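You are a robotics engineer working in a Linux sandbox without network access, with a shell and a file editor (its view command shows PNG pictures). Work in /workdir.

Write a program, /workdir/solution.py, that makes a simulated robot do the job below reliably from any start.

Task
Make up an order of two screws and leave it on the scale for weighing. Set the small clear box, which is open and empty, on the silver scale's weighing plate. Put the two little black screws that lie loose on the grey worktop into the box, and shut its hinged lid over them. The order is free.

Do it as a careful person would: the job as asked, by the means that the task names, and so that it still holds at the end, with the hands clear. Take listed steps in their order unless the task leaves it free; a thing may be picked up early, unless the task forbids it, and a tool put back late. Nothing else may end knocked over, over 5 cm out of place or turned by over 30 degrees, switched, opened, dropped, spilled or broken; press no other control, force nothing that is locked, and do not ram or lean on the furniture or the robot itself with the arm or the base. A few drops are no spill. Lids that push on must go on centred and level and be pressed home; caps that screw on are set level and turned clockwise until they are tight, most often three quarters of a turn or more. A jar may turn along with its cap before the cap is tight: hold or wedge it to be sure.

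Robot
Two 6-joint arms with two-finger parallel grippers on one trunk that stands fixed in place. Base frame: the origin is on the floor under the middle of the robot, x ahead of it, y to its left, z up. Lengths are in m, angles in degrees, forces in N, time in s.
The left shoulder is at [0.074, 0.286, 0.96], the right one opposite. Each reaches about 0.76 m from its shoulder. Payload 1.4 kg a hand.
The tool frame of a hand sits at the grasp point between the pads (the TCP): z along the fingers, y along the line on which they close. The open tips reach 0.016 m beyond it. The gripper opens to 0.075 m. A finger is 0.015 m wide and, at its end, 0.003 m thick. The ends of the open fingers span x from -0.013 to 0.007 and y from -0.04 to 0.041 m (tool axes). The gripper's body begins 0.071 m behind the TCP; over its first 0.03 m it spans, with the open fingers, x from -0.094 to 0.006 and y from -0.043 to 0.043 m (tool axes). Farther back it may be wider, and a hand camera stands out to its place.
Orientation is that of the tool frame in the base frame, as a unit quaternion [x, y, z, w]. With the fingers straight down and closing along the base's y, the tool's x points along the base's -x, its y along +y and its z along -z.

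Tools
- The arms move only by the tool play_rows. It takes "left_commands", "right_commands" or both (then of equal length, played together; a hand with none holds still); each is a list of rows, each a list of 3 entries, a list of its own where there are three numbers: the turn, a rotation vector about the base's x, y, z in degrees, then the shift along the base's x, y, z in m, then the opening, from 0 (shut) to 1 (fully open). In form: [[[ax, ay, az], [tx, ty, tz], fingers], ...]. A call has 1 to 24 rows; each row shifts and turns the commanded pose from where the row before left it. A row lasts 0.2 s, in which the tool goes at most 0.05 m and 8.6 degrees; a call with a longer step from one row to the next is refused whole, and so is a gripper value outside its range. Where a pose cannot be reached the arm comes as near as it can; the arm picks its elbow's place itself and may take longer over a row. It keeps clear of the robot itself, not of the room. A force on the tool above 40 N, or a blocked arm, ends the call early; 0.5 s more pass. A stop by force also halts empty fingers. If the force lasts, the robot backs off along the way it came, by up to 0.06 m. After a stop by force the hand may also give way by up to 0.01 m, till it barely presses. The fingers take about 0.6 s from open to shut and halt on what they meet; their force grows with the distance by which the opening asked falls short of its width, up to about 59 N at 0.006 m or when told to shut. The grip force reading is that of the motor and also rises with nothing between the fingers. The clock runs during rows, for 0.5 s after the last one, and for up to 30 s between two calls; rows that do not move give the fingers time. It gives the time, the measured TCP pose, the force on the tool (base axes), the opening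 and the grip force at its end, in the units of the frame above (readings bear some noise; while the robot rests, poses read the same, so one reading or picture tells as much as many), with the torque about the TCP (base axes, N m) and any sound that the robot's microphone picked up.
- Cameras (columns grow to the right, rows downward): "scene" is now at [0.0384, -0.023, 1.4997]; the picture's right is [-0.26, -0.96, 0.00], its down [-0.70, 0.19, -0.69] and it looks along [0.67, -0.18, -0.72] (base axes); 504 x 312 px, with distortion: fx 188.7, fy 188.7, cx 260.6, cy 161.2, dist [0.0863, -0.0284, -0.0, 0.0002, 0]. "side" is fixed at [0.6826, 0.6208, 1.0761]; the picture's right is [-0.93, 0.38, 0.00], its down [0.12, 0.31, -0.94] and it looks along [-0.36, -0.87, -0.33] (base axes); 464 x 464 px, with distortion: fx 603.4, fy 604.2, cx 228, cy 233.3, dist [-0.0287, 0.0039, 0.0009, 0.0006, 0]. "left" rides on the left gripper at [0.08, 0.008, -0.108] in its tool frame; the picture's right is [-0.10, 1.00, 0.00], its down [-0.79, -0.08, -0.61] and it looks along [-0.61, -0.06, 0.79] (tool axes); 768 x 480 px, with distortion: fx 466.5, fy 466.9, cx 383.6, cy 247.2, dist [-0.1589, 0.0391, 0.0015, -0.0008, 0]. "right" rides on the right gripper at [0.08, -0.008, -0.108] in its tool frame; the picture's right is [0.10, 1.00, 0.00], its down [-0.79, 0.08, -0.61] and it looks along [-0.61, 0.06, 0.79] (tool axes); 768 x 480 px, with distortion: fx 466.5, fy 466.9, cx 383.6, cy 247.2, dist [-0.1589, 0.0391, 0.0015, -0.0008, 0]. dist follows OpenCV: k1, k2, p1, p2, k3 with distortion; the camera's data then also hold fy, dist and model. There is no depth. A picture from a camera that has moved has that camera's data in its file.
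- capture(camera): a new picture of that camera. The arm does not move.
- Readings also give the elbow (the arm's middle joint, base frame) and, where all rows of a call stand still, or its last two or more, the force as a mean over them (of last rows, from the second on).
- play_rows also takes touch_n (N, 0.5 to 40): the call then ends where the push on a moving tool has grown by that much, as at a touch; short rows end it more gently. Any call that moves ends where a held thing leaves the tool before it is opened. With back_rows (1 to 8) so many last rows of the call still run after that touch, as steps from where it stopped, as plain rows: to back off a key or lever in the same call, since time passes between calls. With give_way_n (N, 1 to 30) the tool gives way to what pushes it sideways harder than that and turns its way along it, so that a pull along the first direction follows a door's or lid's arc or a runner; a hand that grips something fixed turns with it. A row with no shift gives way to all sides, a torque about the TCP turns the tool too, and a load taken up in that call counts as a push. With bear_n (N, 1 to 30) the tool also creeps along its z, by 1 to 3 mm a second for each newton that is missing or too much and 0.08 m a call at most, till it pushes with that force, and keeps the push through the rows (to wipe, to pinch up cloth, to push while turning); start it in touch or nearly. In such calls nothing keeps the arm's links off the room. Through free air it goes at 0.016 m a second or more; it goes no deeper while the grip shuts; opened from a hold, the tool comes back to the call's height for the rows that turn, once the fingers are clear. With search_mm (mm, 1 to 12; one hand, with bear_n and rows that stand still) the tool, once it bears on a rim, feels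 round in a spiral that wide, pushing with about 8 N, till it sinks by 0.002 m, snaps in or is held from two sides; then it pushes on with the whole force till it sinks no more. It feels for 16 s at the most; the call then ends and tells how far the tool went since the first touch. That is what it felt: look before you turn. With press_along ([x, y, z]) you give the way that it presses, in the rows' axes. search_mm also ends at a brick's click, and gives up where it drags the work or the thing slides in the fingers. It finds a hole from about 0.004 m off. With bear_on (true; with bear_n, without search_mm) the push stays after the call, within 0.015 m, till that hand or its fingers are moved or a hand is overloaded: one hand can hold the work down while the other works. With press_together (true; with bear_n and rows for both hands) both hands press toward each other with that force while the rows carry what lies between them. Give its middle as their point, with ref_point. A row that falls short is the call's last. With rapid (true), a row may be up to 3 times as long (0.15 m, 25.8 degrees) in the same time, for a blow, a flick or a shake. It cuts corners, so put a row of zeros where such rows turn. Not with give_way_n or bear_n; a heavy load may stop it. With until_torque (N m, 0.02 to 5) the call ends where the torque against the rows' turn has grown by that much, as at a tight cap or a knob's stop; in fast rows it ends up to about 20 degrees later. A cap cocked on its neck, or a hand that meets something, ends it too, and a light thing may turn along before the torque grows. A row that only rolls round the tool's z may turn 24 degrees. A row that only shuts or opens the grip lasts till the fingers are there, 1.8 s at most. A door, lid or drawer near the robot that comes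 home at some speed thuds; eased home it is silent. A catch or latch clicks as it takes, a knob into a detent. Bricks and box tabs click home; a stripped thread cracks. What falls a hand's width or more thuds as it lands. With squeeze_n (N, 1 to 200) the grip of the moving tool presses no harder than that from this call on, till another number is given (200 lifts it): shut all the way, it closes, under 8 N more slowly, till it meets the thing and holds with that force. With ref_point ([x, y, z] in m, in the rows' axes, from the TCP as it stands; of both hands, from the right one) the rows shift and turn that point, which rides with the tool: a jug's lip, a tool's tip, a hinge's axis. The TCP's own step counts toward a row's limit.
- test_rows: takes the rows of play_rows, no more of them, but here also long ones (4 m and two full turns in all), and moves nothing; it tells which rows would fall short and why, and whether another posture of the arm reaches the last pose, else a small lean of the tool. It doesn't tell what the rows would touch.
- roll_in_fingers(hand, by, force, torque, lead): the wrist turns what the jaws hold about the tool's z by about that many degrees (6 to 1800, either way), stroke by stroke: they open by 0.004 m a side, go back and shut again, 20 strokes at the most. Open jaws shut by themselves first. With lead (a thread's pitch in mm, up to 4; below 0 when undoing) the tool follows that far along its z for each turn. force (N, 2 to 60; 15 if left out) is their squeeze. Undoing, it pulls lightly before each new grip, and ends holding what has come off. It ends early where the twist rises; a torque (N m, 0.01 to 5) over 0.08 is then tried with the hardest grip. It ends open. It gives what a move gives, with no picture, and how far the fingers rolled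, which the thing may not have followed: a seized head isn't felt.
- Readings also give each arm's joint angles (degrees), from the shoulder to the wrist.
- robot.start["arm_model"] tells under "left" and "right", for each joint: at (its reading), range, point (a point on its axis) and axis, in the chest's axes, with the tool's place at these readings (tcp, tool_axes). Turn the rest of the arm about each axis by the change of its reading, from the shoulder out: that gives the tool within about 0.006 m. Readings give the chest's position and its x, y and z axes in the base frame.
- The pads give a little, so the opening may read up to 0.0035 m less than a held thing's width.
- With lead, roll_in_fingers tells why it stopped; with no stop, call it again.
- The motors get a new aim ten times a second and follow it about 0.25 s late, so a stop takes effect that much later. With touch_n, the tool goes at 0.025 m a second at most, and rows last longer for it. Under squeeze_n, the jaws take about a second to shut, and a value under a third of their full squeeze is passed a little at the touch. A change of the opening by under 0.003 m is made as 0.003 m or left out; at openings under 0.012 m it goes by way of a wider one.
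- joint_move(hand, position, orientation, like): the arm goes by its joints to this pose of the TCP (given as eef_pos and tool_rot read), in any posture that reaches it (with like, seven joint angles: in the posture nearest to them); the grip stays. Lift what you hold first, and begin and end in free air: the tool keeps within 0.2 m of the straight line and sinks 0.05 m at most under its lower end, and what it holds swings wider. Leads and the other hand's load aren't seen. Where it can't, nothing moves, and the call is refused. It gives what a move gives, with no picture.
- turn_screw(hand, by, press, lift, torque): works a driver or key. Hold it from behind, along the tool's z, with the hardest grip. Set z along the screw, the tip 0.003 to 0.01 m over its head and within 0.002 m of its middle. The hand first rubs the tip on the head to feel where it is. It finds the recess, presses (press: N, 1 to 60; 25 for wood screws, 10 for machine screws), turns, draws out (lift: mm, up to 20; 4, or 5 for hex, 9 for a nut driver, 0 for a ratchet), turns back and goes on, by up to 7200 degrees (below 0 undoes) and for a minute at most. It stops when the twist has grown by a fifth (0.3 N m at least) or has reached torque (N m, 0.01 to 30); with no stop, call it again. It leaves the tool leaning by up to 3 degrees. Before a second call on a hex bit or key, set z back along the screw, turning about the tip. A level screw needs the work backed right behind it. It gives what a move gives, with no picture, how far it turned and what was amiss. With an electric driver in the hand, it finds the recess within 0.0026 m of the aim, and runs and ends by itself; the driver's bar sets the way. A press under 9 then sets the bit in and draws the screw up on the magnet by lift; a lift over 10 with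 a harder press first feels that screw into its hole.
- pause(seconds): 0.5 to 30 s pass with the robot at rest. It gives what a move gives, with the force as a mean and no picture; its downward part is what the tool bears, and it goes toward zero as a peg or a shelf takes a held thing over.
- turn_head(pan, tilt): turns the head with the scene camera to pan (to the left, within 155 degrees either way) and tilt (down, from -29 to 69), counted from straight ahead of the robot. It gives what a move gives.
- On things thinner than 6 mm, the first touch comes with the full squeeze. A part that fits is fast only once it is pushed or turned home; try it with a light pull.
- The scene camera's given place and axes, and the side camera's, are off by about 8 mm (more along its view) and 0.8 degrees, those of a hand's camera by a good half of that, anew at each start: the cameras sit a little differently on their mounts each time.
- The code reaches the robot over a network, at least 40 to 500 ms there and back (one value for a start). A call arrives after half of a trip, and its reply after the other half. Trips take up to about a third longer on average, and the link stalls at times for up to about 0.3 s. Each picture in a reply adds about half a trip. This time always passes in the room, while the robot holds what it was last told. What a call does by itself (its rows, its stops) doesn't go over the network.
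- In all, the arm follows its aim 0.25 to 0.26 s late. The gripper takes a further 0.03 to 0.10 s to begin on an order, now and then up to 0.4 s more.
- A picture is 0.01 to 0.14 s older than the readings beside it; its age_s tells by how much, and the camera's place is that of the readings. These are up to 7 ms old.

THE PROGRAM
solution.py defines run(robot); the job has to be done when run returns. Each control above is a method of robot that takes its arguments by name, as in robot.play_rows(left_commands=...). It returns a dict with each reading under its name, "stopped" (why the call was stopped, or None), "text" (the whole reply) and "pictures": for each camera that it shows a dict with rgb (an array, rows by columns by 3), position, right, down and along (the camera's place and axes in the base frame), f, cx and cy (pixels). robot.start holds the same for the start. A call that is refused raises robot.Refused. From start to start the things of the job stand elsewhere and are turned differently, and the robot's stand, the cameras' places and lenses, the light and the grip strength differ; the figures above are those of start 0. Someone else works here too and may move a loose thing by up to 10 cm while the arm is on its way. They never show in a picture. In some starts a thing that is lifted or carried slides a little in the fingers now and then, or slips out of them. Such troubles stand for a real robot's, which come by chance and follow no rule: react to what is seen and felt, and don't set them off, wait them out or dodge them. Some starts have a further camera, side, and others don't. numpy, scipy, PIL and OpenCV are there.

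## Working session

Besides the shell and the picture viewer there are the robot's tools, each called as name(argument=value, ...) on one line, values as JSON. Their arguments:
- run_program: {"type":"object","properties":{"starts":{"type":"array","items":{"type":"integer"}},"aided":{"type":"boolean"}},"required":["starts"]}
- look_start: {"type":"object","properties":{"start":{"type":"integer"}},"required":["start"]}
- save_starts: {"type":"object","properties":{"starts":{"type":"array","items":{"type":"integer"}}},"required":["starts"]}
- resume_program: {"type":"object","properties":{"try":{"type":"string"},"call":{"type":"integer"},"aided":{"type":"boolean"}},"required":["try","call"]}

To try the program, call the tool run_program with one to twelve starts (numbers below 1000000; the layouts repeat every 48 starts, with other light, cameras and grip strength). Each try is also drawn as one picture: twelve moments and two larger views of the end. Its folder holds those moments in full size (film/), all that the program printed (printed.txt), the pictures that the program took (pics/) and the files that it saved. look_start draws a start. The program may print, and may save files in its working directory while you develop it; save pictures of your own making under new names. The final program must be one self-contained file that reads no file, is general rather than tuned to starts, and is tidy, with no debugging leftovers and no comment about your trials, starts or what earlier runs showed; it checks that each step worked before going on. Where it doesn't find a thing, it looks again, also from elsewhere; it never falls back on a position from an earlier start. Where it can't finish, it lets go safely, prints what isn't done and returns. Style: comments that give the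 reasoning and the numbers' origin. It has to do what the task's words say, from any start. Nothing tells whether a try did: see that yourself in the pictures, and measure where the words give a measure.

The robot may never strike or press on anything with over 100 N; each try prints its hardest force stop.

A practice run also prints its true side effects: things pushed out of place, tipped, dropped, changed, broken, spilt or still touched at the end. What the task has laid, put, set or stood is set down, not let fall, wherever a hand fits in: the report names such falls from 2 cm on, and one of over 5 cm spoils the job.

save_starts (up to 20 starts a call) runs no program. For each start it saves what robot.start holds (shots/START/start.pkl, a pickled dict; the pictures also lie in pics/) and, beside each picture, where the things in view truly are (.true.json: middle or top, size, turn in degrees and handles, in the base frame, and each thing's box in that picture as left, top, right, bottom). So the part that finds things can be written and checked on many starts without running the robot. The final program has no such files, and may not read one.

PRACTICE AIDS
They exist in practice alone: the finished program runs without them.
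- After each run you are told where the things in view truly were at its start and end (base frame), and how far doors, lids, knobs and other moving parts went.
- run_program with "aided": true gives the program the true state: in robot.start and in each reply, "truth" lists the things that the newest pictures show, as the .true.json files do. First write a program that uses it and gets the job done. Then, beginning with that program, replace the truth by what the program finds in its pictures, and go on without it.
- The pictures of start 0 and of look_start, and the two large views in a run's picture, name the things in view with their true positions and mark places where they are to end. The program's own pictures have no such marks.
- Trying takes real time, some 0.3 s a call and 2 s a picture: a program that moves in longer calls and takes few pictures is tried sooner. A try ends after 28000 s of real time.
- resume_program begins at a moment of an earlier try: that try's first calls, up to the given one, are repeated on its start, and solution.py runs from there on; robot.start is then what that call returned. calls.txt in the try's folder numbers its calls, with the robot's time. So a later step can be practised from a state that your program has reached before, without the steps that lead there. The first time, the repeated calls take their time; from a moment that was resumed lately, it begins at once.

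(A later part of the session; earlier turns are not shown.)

```bash
cd /workdir; cat src/d_arm.py
```

```text
# ---- Moving an arm ----

FULL_GAP = 0.075
# The drawers' pull tabs stand out from the cabinet's front, in three rows.
TAB_REACH, TAB_HEIGHTS = 0.015, TOP + np.array([0.057, 0.154, 0.252])
# Under this elbow angle the arm is so straight that a small step of the hand is a large swing of the elbow.
STRETCHED = 50
# How far a joint trails its aim: a part of its own (degrees), and a part that grows with its load (degrees per N m).
# These are measured typical values; Arm.follow learns the rest as it goes.
FRICTION, LOAD_FRICTION = np.array([0.22, 0.0, 0.1, 0.3, 0.25, 0.25]), 0.075
# Corners of a finger (tool axes, y counted from the pad's face), then of the gripper's body and a ball about the
# camera (tool axes and radius).
FINGER_HULL = np.array([(6, 2.5, 16), (-5, 2.5, 16), (6, 4.7, 4), (-16, 4, 5), (6, 6.7, -8), (-24, 6, -7),
                        (6, 11, -20), (-42, 9, -15), (6, 19, -34), (-65, 14, -32), (8, 27, -48), (8, 27, -66),
                        (-100, 20, -55)]) * 1e-3
BODY_HULL = np.array([*product((-100, 6), (-45, 45), (-70, -110), (0,)), (88, 0, -117, 25)]) * 1e-3


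class Stuck(Exception):
    """The job can't go on."""


class Setback(Exception):
    """A step went wrong; the job takes stock and tries again."""


class Pose(NamedTuple):
    """Where the fingertips are, how the hand stands (see attitude) and how far it is open."""
    tip: np.ndarray
    heading: float
    lean: float
    bank: float = 0.0
    gap: float = FULL_GAP

    @property
    def tool(self):
        return attitude(self.heading, self.lean, self.bank)

    def shifted(self, by):
        return self._replace(tip=self.tip + by)

    def raised(self, by):
        return self.shifted(by * UP)

    def backed(self, by):
        return self.shifted(-by * self.tool[:, 2])

    def steps_to(self, goal, pace, turn_pace=7.0):
        """Evenly spaced poses from this one (left out) to the goal, all with the goal's gap."""
        turned = norm(turn_of(goal.tool @ self.tool.T))
        count = int(max(norm(goal.tip - self.tip) / pace, turned / turn_pace)) + 1
        return [Pose(*(a + (b - a) * (k + 1) / count for a, b in zip(self[:4], goal)), goal.gap) for k in range(count)]


def block_distance(points, middle, half):
    return (np.abs(points - middle) - half).max(-1)


def box_distance(box, lid, points):
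    """How far points lie outside the box, and outside the space under its lid at that angle."""
    local, (_, out, high) = box.to_local(points), lid_point(lid, LID_WIDTH)
    under_lid = block_distance(local, [0, (out + HINGE[1]) / 2, 0], [BOX_HALF[0], abs(out - HINGE[1]) / 2, high])
    return np.minimum(block_distance(local, 0, [*BOX_HALF, BOX_HEIGHT]), under_lid)


class Room:
    """What is known of the things that the arms must keep clear of, and whether the lid's catch was heard."""

    def __init__(self):
        self.scale = self.cabinet = self.box = None
        self.lid, self.clicked = LID_OPEN, False

    def height_over(self, points, mind_box):
        """How far points are from the worktop, the scale and, if it is to be minded, the box."""
        spare = points[:, 2] - TOP
        if self.scale:
            spare = np.minimum(spare, np.maximum(scale_distance(self.scale, points), points[:, 2] - PLATE))
        if self.box and mind_box:
            spare = np.minimum(spare, box_distance(self.box, self.lid, points) - 0.001)
        return spare

    def before_cabinet(self, points, radii=0.0):
        """How far balls are before the tabs. Between their rows a hand may go nearer, but it counts as a tight fit."""
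        if self.cabinet is None:
            return np.ones(len(points))
        face = -self.cabinet.to_local(points)[:, 0] - radii
        from_tab = np.abs(points[:, 2:] - TAB_HEIGHTS).min(1) - radii
        between_tabs = face - TAB_REACH * np.clip(1.6 - from_tab / 0.015, 0, 1)
        return np.maximum(face - TAB_REACH, np.minimum(between_tabs, 0.002))


class Arm:
    """Moves one hand's fingertips to true places, and takes its pictures."""

    def __init__(self, robot, name, room):
        self.robot, self.name, self.room, self.reply = robot, name, room, robot.start
        self.side = 1 if name == "left" else -1
        self.kinematics = Kinematics(robot.start["arm_model"][name], np.array(robot.start["chest position"]))
        self.calibration = Calibration(self.kinematics, robot.start["pictures"][name], *self.reading())
        self.shoulder = self.kinematics.points[0]
        self.aim = self.reading()  # the commanded pose, from which the next rows count
        self.lag_errors = np.zeros((2, 6))
        self.offset = np.zeros(3)  # where the last picture showed the fingertips, less where the calibration has them
        self.load = np.zeros((0, 3))  # corners of the box in the hand (tool axes, from the fingertips)
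        self.pose = self.measured()
        # Straight before its own shoulder and 18 cm over the worktop, a hand is clear of the work and the other arm.
        self.parking = Pose(np.array([0.28, 0.30 * self.side, TOP + 0.18]), 0, 0)

    def reading(self):
        return (np.array(self.reply[self.name + "_eef_pos"]),
                Rotation.from_quat(self.reply[self.name + "_tool_rot"]).as_matrix())

    def gap(self):
        return self.reply[self.name + "_finger_gap"]

    def squeeze(self):
        return self.reply[self.name + "_finger_force"]

    def picture(self):
        return self.robot.capture(camera=self.name)["pictures"][self.name]

    def measured(self):
        """The hand's true pose, as far as readings, calibration and the last picture tell it."""
        tcp, tool = self.calibration.true_pose(*self.reading())
        heading, bank, pitch = Rotation.from_matrix(tool * [-1, 1, -1]).as_euler("ZXY", degrees=True)
        return Pose(tcp + tool @ TIP + self.offset, heading, -pitch, bank, self.gap())

    def bearing(self, point):
        """The heading that points from the shoulder to this point."""
        return np.degrees(np.arctan2(*(point - self.shoulder)[1::-1]))

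    def joints_for(self, pose):
        return self.calibration.joints_for(pose.tip - self.offset - pose.tool @ TIP, pose.tool)

    def hull(self, pose, joints):
        """Balls (middles and radii) that outline the hand, its load, the wrist and its motor."""
        kinematics, tool, finger = self.kinematics, pose.tool, FINGER_HULL + [0, pose.gap / 2, 0]
        local = np.r_[finger, finger * [1, -1, 1], BODY_HULL[:, :3]] - TIP
        # The hand's turn may be 2 degrees off, which is 4 % of the distance from the fingertips.
        radii = np.r_[np.zeros(2 * len(finger)), BODY_HULL[:, 3]] + 0.04 * np.linalg.norm(local, axis=1)
        wrist = pose.tip + tool @ (kinematics.tool.T @ (kinematics.wrist - kinematics.tcp) - TIP)
        motor = wrist - 0.07 * kinematics.links(joints)[4][0] @ kinematics.axes[4]
        return (np.r_[np.r_[local, self.load] @ tool.T + pose.tip, [wrist, motor]],
                np.r_[radii, np.zeros(len(self.load)), 0.05, 0.052])

    def spare(self, pose, mind_box=True, grace=0.0):
        """How much room a pose leaves: over the things below, before the cabinet, and in the joints' ranges.

        A degree counts as a millimetre. Under 30 degrees the elbow no longer lands the hand well, and under 26 its
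        friction alone reads as a force that stops the arm.
        """
        joints = self.joints_for(pose)
        points, radii = self.hull(pose, joints)
        limits = np.r_[joints - self.kinematics.range[:, 0], self.kinematics.range[:, 1] - joints]
        return np.array([(self.room.height_over(points + grace * UP, mind_box) - radii).min(),
                         self.room.before_cabinet(points, radii).min(),
                         0.001 * min(limits.min(), (joints[2] - 30) / 2, 3 * (joints[2] - 26))])

    def strain(self, *poses):
        """A cost: nothing with 10 mm to spare, and steeply more once there is none. Fingertips may touch down."""
        spare = np.min([self.spare(pose, mind_box=False, grace=0.01) for pose in poses], axis=0) / 0.01
        return float(np.sum(3 * np.clip(1 - spare, 0, None) ** 2 + 30 * np.clip(-spare, 0, None)))

    def lag_limits(self, joints):
        """How far each joint's aim must lie under or over its reading before the joint moves."""
        friction = FRICTION + LOAD_FRICTION * np.abs(self.kinematics.weight_moments(joints))
        return np.sort([-friction, friction] + self.lag_errors, axis=0)

    def follow(self, goals, pace=0.03, push=False, **options):
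        """Take the hand through these poses in straight lines, at that pace a row; push if it may touch something.

        Each joint's aim leads by its friction on the side to which it moves, so that the hand itself arrives. The
        lead changes sides six times as fast as the joint moves: at once for a real move, but not for a mere tremble.
        """
        kinematics = self.kinematics
        joints = kinematics.inverse(*self.reading())
        lag = kinematics.inverse(*self.aim) - joints
        rows, last, swung = [], self.measured(), 0
        for goal in goals:
            for pose in last.steps_to(goal, pace):
                wanted = self.joints_for(pose)
                limits = self.lag_limits(wanted)
                # A stretched elbow follows slowly and would pull the hand off its line, so it gets 2 degrees a row.
                swing = abs(min(wanted[2], STRETCHED) - min(joints[2], STRETCHED))
                lag, joints = np.clip(lag + 6 * (wanted - joints), *limits), wanted
                rows += self.rows_to(*kinematics.forward(joints + lag), pose.gap, swing / 2)
                swung += swing
            last = goal
        self.pose = last
        self.play(rows, **options)
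        if not push:
            if swung > 4:
                self.reply = self.robot.pause(seconds=1.5)
            # A joint that was sliding to the end now rests by just its friction off its aim: learn a part of that.
            trailing = joints + lag - kinematics.inverse(*self.reading())
            self.lag_errors += 0.4 * (lag == limits) * np.clip(trailing - limits, -0.6, 0.6)

    def rows_to(self, tcp, tool, gap, slow=0.0):
        """More than slow rows that bring the aim to this pose, each within the robot's 0.05 m and 8.6 degrees."""
        shift, rotation = tcp - self.aim[0], turn_of(tool @ self.aim[1].T)
        count = int(max(norm(shift) / 0.049, norm(rotation) / 8.5, slow)) + 1
        self.aim = tcp, tool
        return [[(rotation / count).tolist(), (shift / count).tolist(), float(np.clip(gap / FULL_GAP, 0, 1))]] * count

    def play(self, rows, **options):
        """Play rows, 24 to a call. After a stop the robot counts on from where the hand is."""
        for first in range(0, len(rows), 24):
            self.reply = self.robot.play_rows(**{self.name + "_commands": rows[first:first + 24]}, **options)
            self.room.clicked |= "click" in (self.reply.get("heard") or "")
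            if self.reply["stopped"]:
                self.aim = self.reading()
                self.pose = self.measured()._replace(gap=self.pose.gap)
                raise Setback(self.reply["stopped"])

    def settle(self, goal, within=0.0015, pace=0.01):
        """Go to a pose near by, and correct till the fingertips rest within that distance of it."""
        for _ in range(4):
            self.follow([goal], pace)
            if norm(self.measured().tip - goal.tip) < within:
                break

    def cleared(self, pose, needed):
        """The pose, moved up or back by 3 mm at a time till it has the room needed."""
        for _ in range(40):
            low, cramped, limited = self.spare(pose) < needed
            if low:
                pose = pose.raised(0.003)
            elif cramped:
                pose = pose.shifted(-0.003 * self.room.cabinet.axes[:, 0])
            elif limited and self.joints_for(pose)[2] < STRETCHED:
                pose = pose.shifted(-0.003 * ahead(self.bearing(pose.tip)))
            else:
                break
        return pose

    def travel(self, goal, pace=0.03):
        """Go straight to the goal, but bend the way wherever it would come too near to something.

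        A moving hand strays by about 10 mm, so it keeps 15 mm away. It goes no higher than that: what slips from the
        fingers bounces about as far as it falls.
        """
        start, way = self.measured(), []
        ends = [(end.tip, self.spare(end) - 0.001) for end in (start, goal)]
        # From or to a stretched arm the fingertips dip, by up to 0.8 mm for each degree that the elbow lacks.
        dip = 0.0008 * max([0] + [STRETCHED - self.joints_for(end)[2] for end in (start, goal)])
        for pose in start.steps_to(goal, 0.02):
            # No more room is asked than the ends have, but the height over things grows with the distance from them.
            needed = [spare + [0.5 * norm(pose.tip - tip), 0, 0] for tip, spare in ends]
            way.append(self.cleared(pose, np.min(needed + [[0.015 + dip, 0.015, 0.005]], axis=0)))
        self.follow(way, pace)

    def rise(self, height):
        """Lift the hand straight up, or back where a tab or the arm's length is in the way. Short lifts can stick."""
        start = self.measured()._replace(gap=self.pose.gap)
        if start.tip[2] < height:
            needed = np.minimum(self.spare(start), [-1, 0.003, 0.002]) - [0, 0.001, 0.0003]
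            way = [self.cleared(pose, needed) for pose in start.steps_to(start.raised(height - start.tip[2]), 0.012)]
            self.follow(way, 0.02)
            if self.measured().tip[2] < height - 0.005:
                self.settle(way[-1], 0.005)

    def grip(self, gap, **options):
        """Open or shut the fingers. A thing that settles between them may end the call; the gap tells the outcome."""
        self.pose = self.pose._replace(gap=gap)
        with suppress(Setback):
            self.play(self.rows_to(*self.aim, gap), **options)

    def holds(self, width):
        """Whether a thing of that width is between the fingers. The pads give, so the gap may read a little less."""
        pressing = self.squeeze() > 2 or self.gap() > self.pose.gap + 0.002
        return pressing and max(0.0008, 0.85 * width - 0.0005) < self.gap() < width + 0.0025
```

```bash
cd /workdir; cat src/e_plan.py
```

```text
LEANS = {20: 0, 28: 0.1, 12: 0.1, 34: 0.4, 40: 0.9, 45: 1.6}
SCREW_LEANS = (5, 12, 20, 28, 34, 40, 45)
SCREW_TURNS = [(askew, True) for askew in range(-20, 21, 5)] + [(askew, False) for askew in range(-40, 41, 10)]
PAN_HALF = np.array([0.070, 0.070])
PINCH_HEIGHT = 0.006
DROP_HEIGHT = 0.006
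DROP_SPOTS = (-0.012, -0.006, 0, 0.006, 0.012)
WALL, LENGTH = 0.0018, 0.062
FOLD_BANK = 30
FOLD_SHIFT = np.array([0.0, 0.013, 0.0])
TOO_COSTLY = 25
SECOND_CARRY = 7


class Plan(NamedTuple):
    cost: float
    arm: Arm = None
    pose: Pose = None
    goal: object = None


def cheapest(plans, strain, limit=TOO_COSTLY):
    """The plan whose own cost and strain add up least; strains are only worked out while they can matter."""
    best = Plan(TOO_COSTLY)
    for plan in sorted(plans, key=lambda p: p.cost):
        if plan.cost >= limit:
            break
        cost = plan.cost + strain(plan, limit - plan.cost)
        if cost < limit:
            best, limit = plan._replace(cost=cost), cost
    return best


def facing(arm, point, direction):
    """Of the two headings along a line, the one that points away from the shoulder."""
    return arm.bearing(point) + wrap(direction - arm.bearing(point), 180)


def working_strain(arm, pose, *more):
    """The strain of working at a pose, and of the pose 35 mm back from which the hand looks at it."""
    return arm.strain(pose, pose.backed(0.035), *more)


def sideways(arm, pose):
    """A mild cost for a hand that is turned away from its arm's own plane."""
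    return (wrap(pose.heading - arm.bearing(pose.tip)) / 90) ** 2


def carried(pose, box, stand):
    """The hand's pose when the box that it holds has gone to its new stand."""
    return pose._replace(tip=stand.to_world(box.to_local(pose.tip)), heading=pose.heading + wrap(stand.yaw - box.yaw))


def box_grips(arm, box):
    """The ways to hold the box: cost, where the fingertips go, heading, opening, and the width held."""
    along, across = facing(arm, box.point, box.yaw), facing(arm, box.point, box.yaw + 90)
    if arm.room.lid > 110:
        for back in (0.003, 0.022):
            yield 40 * back, box.to_world([0, -BOX_HALF[1], PINCH_HEIGHT]) - back * ahead(along), along, 0.02, WALL
        for end in (-BOX_HALF[0], BOX_HALF[0]):
            yield 0.6, box.to_world([end, 0, PINCH_HEIGHT]) - 0.003 * ahead(across), across, 0.02, WALL
    for back in (0.003, 0.011, 0.018) if ahead(across) @ box.axes[:, 1] < 0 else (0.003,):
        yield 0.6 + 80 * back, box.to_world([0, 0, 0.003]) - back * ahead(across), across, FULL_GAP, LENGTH


def plan_grips(arms, box):
    """All grips on the box that an arm can reach; the goal of each is the width held."""
    plans = []
    for arm in arms:
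        for (own_cost, tip, heading, gap, width), (lean, cost) in product(box_grips(arm, box), LEANS.items()):
            pose = Pose(tip, heading, lean, gap=gap)
            plans.append(Plan(own_cost + cost + sideways(arm, pose) + working_strain(arm, pose), arm, pose, width))
    return [plan for plan in plans if plan.cost < TOO_COSTLY]


def plan_carry(grips, box, stand, limit=TOO_COSTLY):
    """The best of these grips for setting the box down; the lean stays, as the box is to stay level."""
    def strain(plan, _):
        down = carried(plan.pose, box, stand)
        return sideways(plan.arm, down) + working_strain(plan.arm, down)
    return cheapest(grips, strain, limit)


def plan_drop(arm, box, gap=0.016, taken=(), spots=DROP_SPOTS):
    """Lower a screw onto the box's middle line, away from the spots that are taken; the goal is its spot."""
    plans = []
    for along, (lean, cost) in product(spots, LEANS.items()):
        point = box.to_world([along, 0, DROP_HEIGHT])
        heading = arm.bearing(point)
        crowding = sum(6 * max(1 - abs(along - other) / 0.024, 0) ** 2 for other in taken)
        plans.append(Plan(cost + crowding, arm, Pose(point - 0.005 * ahead(heading), heading, lean, gap=gap), along))
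    return cheapest(plans, lambda plan, _: working_strain(arm, plan.pose))


def slid(box):
    """Where the box stands once the fingers have pushed its lid upright."""
    return Place(*box.to_world(FOLD_SHIFT), box.yaw)


def fold_pose(level, box, gap):
    """The hand rolled about the tip of the finger at the box's front wall, lifting the one behind the lid."""
    side = np.sign(level.tool[:, 1] @ box.axes[:, 1])
    pose = level._replace(bank=side * FOLD_BANK, gap=gap)
    front = box.to_world([box.to_local(level.tip)[0], -BOX_HALF[1] - 0.001, 0])
    return pose._replace(tip=front + side * pose.tool[:, 1] * gap / 2)


def plan_fold(arms, box, limit=TOO_COSTLY):
    """Take the box's front wall and the open lid's edge, 65 mm apart, between the fingers."""
    middle = box.to_world([0, 0.0155, 0])
    plans = []
    for arm, (lean, cost) in product(arms, LEANS.items()):
        heading = facing(arm, middle, box.yaw)
        pose = Pose(middle - 0.002 * ahead(heading), heading, lean)
        plans.append(Plan(cost + (wrap(heading - arm.bearing(middle)) / 50) ** 2, arm, pose))

    def strain(plan, _):
        folding = fold_pose(plan.pose, slid(box), 0.045)
        return working_strain(plan.arm, plan.pose, folding, folding.raised(0.03))
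    return cheapest(plans, strain, limit)


def on_pan(scale, box, margin):
    corners = scale.to_local(box.to_world(rectangle(BOX_HALF, 0))) - PAN_MIDDLE
    return bool((np.abs(corners[:, :2]) < PAN_HALF - margin).all())


def crowds(box, plan):
    """Whether the open box is within 6 mm of the planned hand, or between its fingertips and its camera."""
    arm, pose = plan.arm, plan.pose
    points, radii = arm.hull(pose, arm.joints_for(pose))
    sight = np.linspace(pose.tip, pose.tip + pose.tool @ (arm.calibration.given_place - TIP), 20)
    distances = box_distance(box, LID_OPEN, np.r_[points, sight])
    return (distances - np.r_[radii, np.zeros(len(sight))]).min() < 0.006


def plan_stand(arms, scale, box, make_way=None):
    """Where on the pan the box should stand: near the middle, and so that all later steps can be reached."""
    grips, stands = plan_grips(arms, box), []
    least = min([TOO_COSTLY] + [grip.cost for grip in grips])
    for x, y in product((0.028, 0.014, 0, -0.012, -0.022, -0.03), (-0.04, -0.028, -0.014, 0, 0.014, 0.028, 0.04)):
        point = scale.to_world(PAN_MIDDLE + [x, y, 0])
        # The box comes to rest up to 5 mm off its aim, so each arm is tried that much farther out.
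        filling = np.mean([min(plan_drop(arm, Place(*point, arm.bearing(point)), spots=[0.005]).cost, 20)
                           for arm in ([make_way.arm] if make_way else arms)])
        for stand in (Place(*point, yaw) for yaw in range(0, 360, 15)):
            if on_pan(scale, stand, 0.008) and on_pan(scale, slid(stand), 0.008):
                off = norm((stand.point + slid(stand).point) / 2 - scale.to_world(PAN_MIDDLE))
                stands.append(Plan(least + filling + (off / 0.022) ** 2 + abs(wrap(stand.yaw - box.yaw)) / 200, goal=stand))

    def strain(plan, limit):
        # For the same reason it is tried 5 mm nearer to a hand that needs the way.
        if make_way:
            toward = make_way.pose.tip - plan.goal.point
            if crowds(Place(*plan.goal.point + 0.005 * toward / norm(toward), plan.goal.yaw), make_way):
                return TOO_COSTLY
        folding = plan_fold(arms, plan.goal, limit).cost
        if box.point[2] == TOP:
            folding = min(folding, SECOND_CARRY)
        return folding + plan_carry(grips, box, plan.goal, limit + least - folding).cost - least
    return cheapest(stands, strain)


def screw_grip(screw, heading, lean, endwise):
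    """The pose in which the pads' lowest part meets the screw's two ends, or else its head."""
    back = np.interp(lean, (5, 20, 34, 45), (0.0053, 0.0027, 0.0008, -0.0015))
    point = screw.to_world([0 if endwise else -0.004, 0, 0])
    return Pose(point - back * ahead(heading), heading, lean, gap=0.024 if endwise else 0.02)


def on_target(pose, grip):
    """Whether the pads would meet the screw; the more the hand leans, the narrower they are at the screw's height."""
    miss = (pose.tip - grip.tip) @ turn([0, 0, grip.heading])
    return bool((np.abs(miss) < [np.interp(grip.lean, (5, 28), (0.002, 0.0009)), 0.0025, 0.004]).all())


def plan_screw(arms, screw, misses, box=None, near=None):
    """Take a screw end to end if an arm can, with the fingers' flat ends as level as can be; else by its head."""
    plans = []
    for arm, lean, (askew, endwise) in product(arms, SCREW_LEANS, SCREW_TURNS):
        base = arm.bearing(screw.point) if near is None else near
        heading = base + (askew if screw.upright else wrap(screw.yaw + askew + 90 * endwise - base, 180))
        cost = (lean / 24) ** 2 + 3 * norm(screw.point - arm.shoulder)
        cost += (askew / 14) ** 2 * (1 + lean / 20) if endwise else (askew / 25) ** 2 + 7 - 3 * min(misses, 3)
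        plans.append(Plan(cost, arm, screw_grip(screw, heading, lean, endwise), endwise))
    return cheapest(plans, lambda plan, _: TOO_COSTLY if box and crowds(box, plan) else working_strain(plan.arm, plan.pose))
```

```bash
cd /workdir; sed -n 1,260p src/f_job.py
```

```text
# Left hand's fingertips, heading, lean and gap; the right hand's are mirrored.
SURVEY = [((0.33, 0.20, 0.96), 0, -5, 0.075), ((0.42, 0.22, 0.92), 0, 15, 0.03), ((0.40, 0.12, 0.93), -15, 0, 0.01)]
LOOKOUTS = [np.array([x, y, TOP]) for x, wide in ((0.32, 0.2), (0.4, 0.28), (0.53, 0.22), (0.66, 0.26))
            for y in (-wide, -0.08, 0.08, wide)]
SURE_SCALE = 0.3
SURE_BOX = 0.45
MOVED_BOX = 0.35
SAME_BOX = 0.26
SURE_SCREW = 0.87
SCREWS = 2
SCREW_LENGTH, SCREW_HEAD = 0.011, 0.0053
FLOOR = 0.003
MOST_STEPS = 30
LID_ANGLES = range(0, 151, 10)


class Hold(NamedTuple):
    """Where the thing in the hand was taken, and its width between the fingers."""
    grip: Pose
    width: float


def feasible(plan, what, trouble=Stuck):
    if plan.cost >= TOO_COSTLY:
        raise trouble(f"{what} is out of reach")
    return plan


class Job:
    def __init__(self, robot):
        self.robot, self.room = robot, Room()
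        self.arms = [Arm(robot, name, self.room) for name in ("right", "left")]
        self.map = WorktopMap([arm.calibration for arm in self.arms])
        self.expected_box = np.array([0.53, -0.15, TOP])
        self.expected_screw = np.array([0.45, -0.2, TOP])
        self.held = None
        self.loose, self.inside, self.released, self.decoys = [], [], [], []
        self.surveys = self.lifted = self.misses = self.folds = 0
        self.filled = self.shut = False

    def work(self):
        for _ in range(MOST_STEPS):
            try:
                if self.room.scale is None:
                    self.survey()
                elif self.room.box is None:
                    self.seek_box()
                elif not self.box_on_plate() or self.lid_out_of_reach():
                    self.set_box_on_plate(feasible(plan_stand(self.arms, self.room.scale, self.room.box), "the box").goal)
                elif not self.filled:
                    self.fill_box()
                elif not self.shut:
                    self.shut_lid()
                else:
                    return
            except Setback as setback:
                note('SETBACK', setback, truth=True)
                self.withdraw()
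        raise Stuck("too many steps went wrong")

    def box_on_plate(self):
        room = self.room
        return bool(room.scale and room.box and room.box.point[2] == PLATE and on_pan(room.scale, room.box, 0))

    def lid_out_of_reach(self):
        return not self.shut and plan_fold(self.arms, self.room.box).cost > 2 * SECOND_CARRY

    def left_to_do(self):
        steps = {"set the box on the scale": self.box_on_plate(), "put both screws in": self.filled,
                 "shut the lid": self.shut}
        return [step for step, done in steps.items() if not done]

    # Moving and looking

    def park(self, arm):
        if norm(arm.pose.tip - arm.parking.tip) > 0.01:
            arm.travel(arm.parking._replace(gap=arm.pose.gap), 0.04)

    def bring(self, arm, pose):
        """Take one hand to a pose, with the other out of its way, and look from there."""
        if arm is not self.arm:
            self.park(self.arm)
        self.arm = arm
        arm.travel(pose, 0.035)
        return self.look()

    def look(self, touching=False):
        arm = self.arm
        view = View(arm.picture(), arm.calibration, arm.gap(), touching)
        self.map.add(view)
        arm.offset = np.zeros(3)
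        if view.matches >= 40:
            arm.offset = view.place + view.axes @ arm.calibration.tip_seen - arm.measured().tip
        note('look', arm.name[0], view.matches, arm.offset * 1000, truth=True)
        if scale_is_missing(view, self.room.scale):
            self.room.scale = None
            raise Setback("the scale isn't where it was")
        self.room.cabinet = self.room.cabinet or find_cabinet(self.map.views, self.room.scale)
        return view

    def withdraw(self):
        """Put back whatever the hand holds, and lift it clear."""
        arm = self.arm
        for _ in range(3):
            try:
                if self.held and arm.holds(self.held.width):
                    if self.room.box is None:
                        arm.rise(PLATE + 0.045)
                    arm.travel(self.held.grip.backed(0.045), 0.02)
                    arm.follow([self.held.grip.raised(0.012)], 0.01)
                    arm.follow([self.held.grip.raised(-0.002)], 0.006, push=True)
                self.let_go()
                return
            except Setback:
                continue

    def let_go(self):
        """Open just enough to free a screw or the box's wall (wider, the fingers would jam in the box), and rise."""
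        arm = self.arm
        if arm.pose.gap < 0.01:
            arm.grip(max(arm.gap() + (0.005 if arm.gap() < 0.02 else 0.009), 0.012), squeeze_n=200)
        self.held, arm.load = None, np.zeros((0, 3))
        arm.rise(PLATE + 0.04)

    def lookouts(self, spots):
        """Pictures of these spots in turn, each from both arms where they can see it."""
        for spot in spots:
            for arm in sorted(self.arms, key=lambda arm: norm(arm.shoulder - spot)):
                heading = arm.bearing(spot)
                poses = (Pose(spot - back * ahead(heading), heading, lean, gap=0.012).backed(0.13)
                         for back, lean in ((0.03, 0), (0.03, 15), (0.03, 30), (0.06, 35), (0.10, 35)))
                pose = next((pose for pose in poses if arm.strain(pose) < 1), None)
                if pose and spot[1] * arm.side > -0.15:
                    yield self.bring(arm, pose)

    def search_from(self, point):
        return self.lookouts([point] + sorted(LOOKOUTS, key=lambda spot: norm(spot - point)))

    # Finding the things

    def survey(self):
        views, room = [], self.room
        elsewhere = np.array([-0.02, -0.03, 0.02]) * (self.surveys % 3)
        self.surveys += 1
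        self.park(self.arms[1])
        if room.cabinet:
            self.park(self.arms[0])
        for arm in self.arms:
            self.arm, shots = arm, []
            for tip, heading, lean, gap in SURVEY:
                arm.follow([Pose((tip + elsewhere) * [1, arm.side, 1], heading * arm.side, lean, gap=gap)], 0.045)
                shots.append((arm.picture(), arm.calibration, arm.gap()))
            quality = measure_fingertips([View(*shot) for shot in shots])
            note('tips', round(quality, 2))
            views += [View(*shot) for shot in shots]
            self.park(arm)
        self.map.begin(views)
        scale = find_scale(views)
        if scale.score < SURE_SCALE:
            raise Setback("the scale wasn't seen")
        room.scale, room.cabinet, room.box, self.loose = scale, find_cabinet(views, scale), None, []
        self.spot_box(views[:3], WORK_LOW, WORK_HIGH)
        if room.box:
            self.expected_box = room.box.point
        for view in views:
            self.spot_loose_screws(view)
        note([v.matches for v in views], 'scale', room.scale, 'cab', room.cabinet, 'box', room.box, 'scr', *self.loose)

    def spot_box(self, views, low, high):
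        """Look for the box between two corners of the floor plan: on the worktop, or else on the scale."""
        room = self.room
        for level in (TOP, PLATE):
            for box in find_box(views, low, high, level, room.lid):
                note('spot_box', box)
                on_level = (scale_distance(room.scale, box.point) < 0) == (level == PLATE)
                doubted = any(norm(box.point - decoy) < 0.02 for decoy in self.decoys)
                if on_level and room.before_cabinet(box.point[None])[0] > 0 and box.score >= SURE_BOX + 0.1 * doubted:
                    room.box = box
                    return

    def seek_box(self):
        for view in self.search_from(self.expected_box):
            # Seen from farther than this, the room's own edges can pass for the box.
            middle = view.place[:2] + 0.1 * ahead(self.arm.pose.heading)[:2]
            self.spot_box([view], np.maximum(middle - 0.16, WORK_LOW), np.minimum(middle + 0.16, WORK_HIGH))
            if self.room.box:
                return
        raise Stuck("the box wasn't found")

    def check_box(self, view, reach=0.015, lids=None):
        """Measure the box anew from close by, and note the screws that show in it."""
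        room = self.room
        box, lid = refind_box([view], room.box, reach, lids or (room.lid,))
        note('box', box, lid)
        stayed = norm(box.point - room.box.point) < 0.005 and abs(wrap(box.yaw - room.box.yaw)) < 8
        if box.score < (SAME_BOX if stayed else MOVED_BOX):
            self.decoys.append(room.box.point)
            room.box = None
            raise Setback("the box isn't where it was")
        room.box, room.lid, self.expected_box = box, lid, box.point
        self.count_screws(view)
        return box

    def count_screws(self, view):
        """Walls and glare may hide a screw but never add one, so the largest count stands."""
        box = self.room.box
        if self.lifted:
            seen = spot_screws(view, box.point[2] + FLOOR, lambda points: (np.abs(box.to_local(points)[:, :2]) < BOX_HALF).all(1))
            note('inside', *seen)
            if len(seen) >= len(self.inside):
                self.inside = [box.to_local(screw.point) for screw in seen[:self.lifted]]

    def spot_loose_screws(self, view):
        """Note the sure screws on the worktop and the scale; give these and the faint ones too."""
        room = self.room
        speckled = cv2.blur(view.worktop.astype(np.float32), (50, 50))

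        def beside_box(points):
            return room.box is None or block_distance(room.box.to_local(points)[:, :2], 0, BOX_HALF) > 0.001

        def on_worktop(points):
            cells = (points[:, :2] - GRID_POINTS[0, 0, :2]) / GRID
            return ((sample(speckled, cells) > 0.2) & (room.before_cabinet(points) > 0) & beside_box(points)
                    & ~hidden_by_scale(view, room.scale, points, 0.0))

        def on_scale(points):
            panel = block_distance(room.scale.to_local(points)[:, :2], [-0.086, -0.017], [0.0125, 0.048])
            return (scale_distance(room.scale, points) < -0.002) & (panel > 0.002) & beside_box(points)

        seen = spot_screws(view, TOP, on_worktop) + (spot_screws(view, PLATE, on_scale) if self.lifted else [])
        for screw in seen:
            same = [s for s in self.loose if norm(s.point - screw.point) < 0.015]
            if screw.score >= max([SURE_SCREW] + [s.score for s in same]):
                self.loose = [s for s in self.loose if s not in same] + [screw]
        return seen

    def spot_again(self, view, screw):
        return next((seen for seen in self.spot_loose_screws(view) if norm(seen.point - screw.point) < 0.025), None)

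    # The box

    def set_box_on_plate(self, stand):
        room = self.room
        plan = plan_carry(plan_grips(self.arms, room.box), room.box, stand)
        arm = plan.arm
        note('stand', stand, 'carry', plan)
        box = self.check_box(self.bring(arm, plan.pose.backed(0.035)))
        _, _, grip, width = feasible(plan_carry(plan_grips([arm], box), box, stand), "the box", Setback)
        arm.settle(grip.backed(0.015), 0.002)
        before, box = box, self.check_box(self.look(), 0.006)
        grip = carried(grip, before, box)
        arm.settle(grip, 0.002)
        note(arm, 'down', grip)
        arm.grip(0.0, squeeze_n=200 if width == WALL else 15)
        note(arm, 'shut', grip)
        if not arm.holds(width):
            raise Setback("the box isn't gripped as meant")
```

```bash
cd /workdir; sed -n 261,490p src/f_job.py
```

```text
        grip = grip._replace(tip=np.r_[grip.tip[:2], arm.measured().tip[2]], gap=0.0)
        self.held = Hold(grip, width)
        corners = np.r_[rectangle(BOX_HALF, 0), [lid_point(room.lid, LID_WIDTH, s * BOX_HALF[0]) for s in (-1, 1)]]
        room.box, arm.load = None, (box.to_world(corners) - grip.tip) @ grip.tool
        down = carried(grip, box, stand)
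        try:
            arm.rise(grip.tip[2] + PLATE + 0.012 - box.point[2])
            arm.travel(down.raised(0.015), 0.025)
            self.look()
            note(arm, 'over pan', down)
            arm.follow([down.raised(-0.004)], 0.006, push=True)
            note(arm, 'down', down)
        finally:
            self.expected_box = np.r_[arm.measured().tip[:2], TOP]
        room.box = stand
        self.let_go()
        self.check_box(self.step_back(), 0.02)

    def step_back(self):
        """Look at what lies under the lifted fingertips; the camera sees it best from a little farther back."""
        pose = self.arm.pose
        return self.bring(self.arm, pose.shifted(-0.0008 * pose.lean * ahead(pose.heading)))

    # The screws

    def fill_box(self):
        if len(self.inside) < SCREWS and (len(self.released) >= SCREWS or not self.loose):
            self.seek_screws()
        if len(self.inside) < SCREWS and self.loose:
            self.fetch_screw(min(self.loose, key=lambda s: norm(s.point - self.arm.shoulder) - 5 * s.score))
        elif max(len(self.inside), len(self.released)) >= SCREWS:
            self.filled = True
        else:
            raise Stuck("a screw wasn't found")

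    def seek_screws(self):
        """Look into the box along its length, then over the whole worktop, till a missing screw shows."""
        if self.lifted >= SCREWS:
            plan = feasible(plan_fold(self.arms, self.room.box), "the box")
            self.check_box(self.bring(plan.arm, plan.pose.backed(0.045)))
        views, faint = self.search_from(self.expected_screw), []
        while len(self.inside) < SCREWS and not self.loose and (view := next(views, None)):
            faint += self.spot_loose_screws(view)
            self.count_screws(view)
        # A screw on the worktop's very edge only shows faintly; but unlike a thing beyond the edge, it shows at the
        # same place from different sides.
        if not self.loose and len(self.released) < SCREWS:
            note('faint', *faint)
            for screw in sorted(faint, key=lambda screw: -screw.score):
                doubted = any(norm(screw.point - decoy) < 0.015 for decoy in self.decoys)
                if not doubted and sum(norm(screw.point - other.point) < 0.004 for other in faint) > 1:
                    self.loose.append(screw)
                    self.decoys.append(screw.point)

    def refind_screw(self, view, screw):
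        """Measure a screw anew. A glint can spoil its shape; if its place is still dark, the old measure stands."""
        seen = self.spot_again(view, screw)
        note('seen', seen)
        self.forget(screw)
        if seen:
            self.forget(seen)
            self.loose.append(seen)
        elif not dark_at(view, screw.point + SCREW_AXIS * UP):
            raise Setback("the screw isn't where it was")
        return seen or screw

    def missed(self, screw, why):
        """Count a miss. After two, a faint find may be no screw at all, and has to show anew."""
        self.misses += 1
        if screw.score < SURE_SCREW and self.misses >= 2:
            self.forget(screw)
        return Setback(why)

    def forget(self, screw):
        self.loose = [other for other in self.loose if norm(other.point - screw.point) > 0.015]

    def land(self, grip):
        """Set the open fingertips down about a screw. Landings scatter by 1.2 mm, so hop till one is good."""
        arm, drift = self.arm, np.zeros(3)
        for _ in range(6):
            aim = grip.shifted(-drift)
            arm.follow([aim.raised(0.006), aim.raised(-0.002)], 0.003, push=True)
            note('hop', (arm.measured().tip - grip.tip) @ turn([0, 0, grip.heading]) * 1000)
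            if on_target(arm.measured(), grip):
                return
            drift += 0.5 * (arm.measured().tip - grip.tip) * [1, 1, 0]

    def fetch_screw(self, screw):
        box = self.room.box
        fillers = [arm for arm in self.arms if self.drop_for(arm).cost < 15]
        plan, unhindered = plan_screw(fillers, screw, self.misses, box), plan_screw(self.arms, screw, self.misses)
        note('screw', screw, plan, unhindered, 'local', box.to_local(screw.point) * 1000)
        stand = plan.cost > unhindered.cost + 3 and plan_stand(self.arms, self.room.scale, box, unhindered).goal
        if stand:
            self.set_box_on_plate(stand)
        else:
            self.pick_screw(screw, feasible(plan, "a screw"))
            self.drop_screw()

    def pick_screw(self, screw, plan):
        arm, self.expected_screw = plan.arm, screw.point
        screw = self.refind_screw(self.bring(arm, plan.pose.backed(0.035)), screw)
        if screw.upright:
            self.push_over(screw, plan.pose)
        _, _, grip, endwise = again = plan_screw([arm], screw, self.misses, self.room.box, plan.pose.heading)
        if again.cost > plan.cost + 2 or norm(turn_of(grip.tool @ plan.pose.tool.T)) > 25:
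            raise self.missed(screw, "the screw lies otherwise than it seemed")
        arm.follow([grip.backed(0.008).raised(0.004)], 0.008)
        for _ in range(3):
            self.land(grip)
            # Between the fingers the screw lies in shadow; if it doesn't show there, the earlier measure stands.
            screw = self.spot_again(self.look(touching=True), screw) or screw
            grip = screw_grip(screw, grip.heading, grip.lean, endwise)
            note('miss', (arm.measured().tip - grip.tip) @ turn([0, 0, grip.heading]) * 1000)
            if on_target(arm.measured(), grip):
                break
        if (grip.tip - arm.measured().tip) @ ahead(grip.heading) > 0.002:
            raise self.missed(screw, "the fingers fall short of the screw, and would push it away")
        width = SCREW_LENGTH if endwise else SCREW_HEAD
        if endwise:
            self.pinch_gently()
        else:
            arm.grip(0.0042, squeeze_n=200)
        note(arm, 'shut', grip)
        if not arm.holds(width):
            raise self.missed(screw, "the screw isn't gripped as meant")
        self.forget(screw)
        self.lifted, self.misses = self.lifted + 1, 0
        self.held = Hold(grip._replace(gap=arm.pose.gap), width)

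    def push_over(self, screw, near):
        """Lay a standing screw down, or it might stand in the box too, under the lid: push it 6 mm over its foot."""
        arm = self.arm
        beside = near._replace(tip=screw.point + 0.006 * UP - 0.001 * ahead(near.heading))
        arm.settle(beside, 0.002)
        inward = np.sign(beside.tool[:, 1] @ (self.room.scale.point - screw.point)) * beside.tool[:, 1]
        arm.follow([beside.shifted((beside.gap / 2 + 0.005) * inward)], 0.01, push=True)
        self.expected_screw = screw.point
        self.forget(screw)
        raise Setback("the screw stood on its head")

    def pinch_gently(self):
        arm = self.arm
        for opening in (arm.pose.gap, 0.0165, 0.018):
            if opening != arm.pose.gap:
                arm.grip(opening, squeeze_n=200)
            arm.grip(0.0075, squeeze_n=4)
            if arm.gap() > SCREW_LENGTH + 0.0003:
                arm.grip(0.0075, squeeze_n=9)
            note(arm, 'pinch')
            if not 12 < arm.squeeze() < 30:
                return

    def check_hold(self):
        if not self.arm.holds(self.held.width):
            raise Setback("the screw has left the fingers")

    def drop_for(self, arm, gap=0.016):
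        """Plan a screw's place in the box. The first one leaves the other arm the end that is nearer to it."""
        box, other = self.room.box, next(other for other in self.arms if other is not arm)
        reserved = np.copysign(DROP_SPOTS[-1], box.to_local(other.shoulder)[0])
        return plan_drop(arm, box, gap, [point[0] for point in self.inside] or self.released or [reserved])

    def drop_screw(self):
        arm, box = self.arm, self.room.box
        try:
            arm.rise(PLATE + (0.04 if self.held.grip.tip[2] >= PLATE else 0.006))
            self.check_hold()
            arm.offset = np.zeros(3)
            _, _, drop, spot = feasible(self.drop_for(arm, arm.pose.gap), "the box", Setback)
            arm.travel(drop.raised(0.02), 0.025)
            drop = carried(drop, box, self.check_box(self.look()))
            arm.settle(drop.raised(0.014))
            arm.follow([drop], 0.005)
            note(arm, 'in', drop)
        finally:
            self.expected_screw = np.r_[arm.measured().tip[:2], TOP]
        self.check_hold()
        self.released.append(spot)
        self.let_go()
        self.check_box(self.step_back())

    # The lid

    def shut_lid(self):
        room = self.room
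        plan = feasible(plan_fold(self.arms, room.box), "the lid")
        arm = plan.arm
        note('fold', plan)
        box = self.check_box(self.bring(arm, plan.pose.backed(0.045)), lids=LID_ANGLES if self.folds else None)
        if not self.lid_is_home():
            self.fold_lid(feasible(plan_fold([arm], box), "the lid", Setback).pose)
        self.shut = self.lid_is_home()

    def lid_is_home(self):
        return self.room.lid <= 10 and (self.room.clicked or self.folds > 1)

    def fold_lid(self, level):
        arm, room, box = self.arm, self.room, self.room.box
        self.folds, room.clicked = self.folds + 1, False
        arm.settle(level.raised(0.03), 0.002)
        arm.follow([level], 0.008, push=True)
        note(arm, 'down', level)
        arm.grip(0.06, squeeze_n=2)
        if room.lid > 110:
            arm.grip(0.04)
            note(arm, 'upright', level)
            room.box = box = slid(box)
            arm.grip(0.06)
        for gap in (0.062, 0.052, 0.044, 0.036, 0.028, 0.022, 0.017):
            arm.follow([fold_pose(level, box, gap)], 0.005, push=True)
            note(arm, f'fold {gap}', arm.pose)
            if room.clicked:
                break
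        arm.follow([fold_pose(level, box, gap + 0.012).shifted(0.003 * (UP - box.axes[:, 1]))], 0.005, squeeze_n=200)
        arm.rise(PLATE + 0.05)
        self.check_box(self.bring(arm, level.backed(0.045)), lids=LID_ANGLES)


def run(robot):
    job = Job(robot)
    try:
        job.work()
    except (Stuck, robot.Refused) as trouble:
        print(f"Stopped, as {trouble}. Not done: {'; '.join(job.left_to_do())}.")
        with suppress(robot.Refused):
            job.withdraw()
    for arm in job.arms:
        with suppress(Setback, robot.Refused):
            job.park(arm)
```

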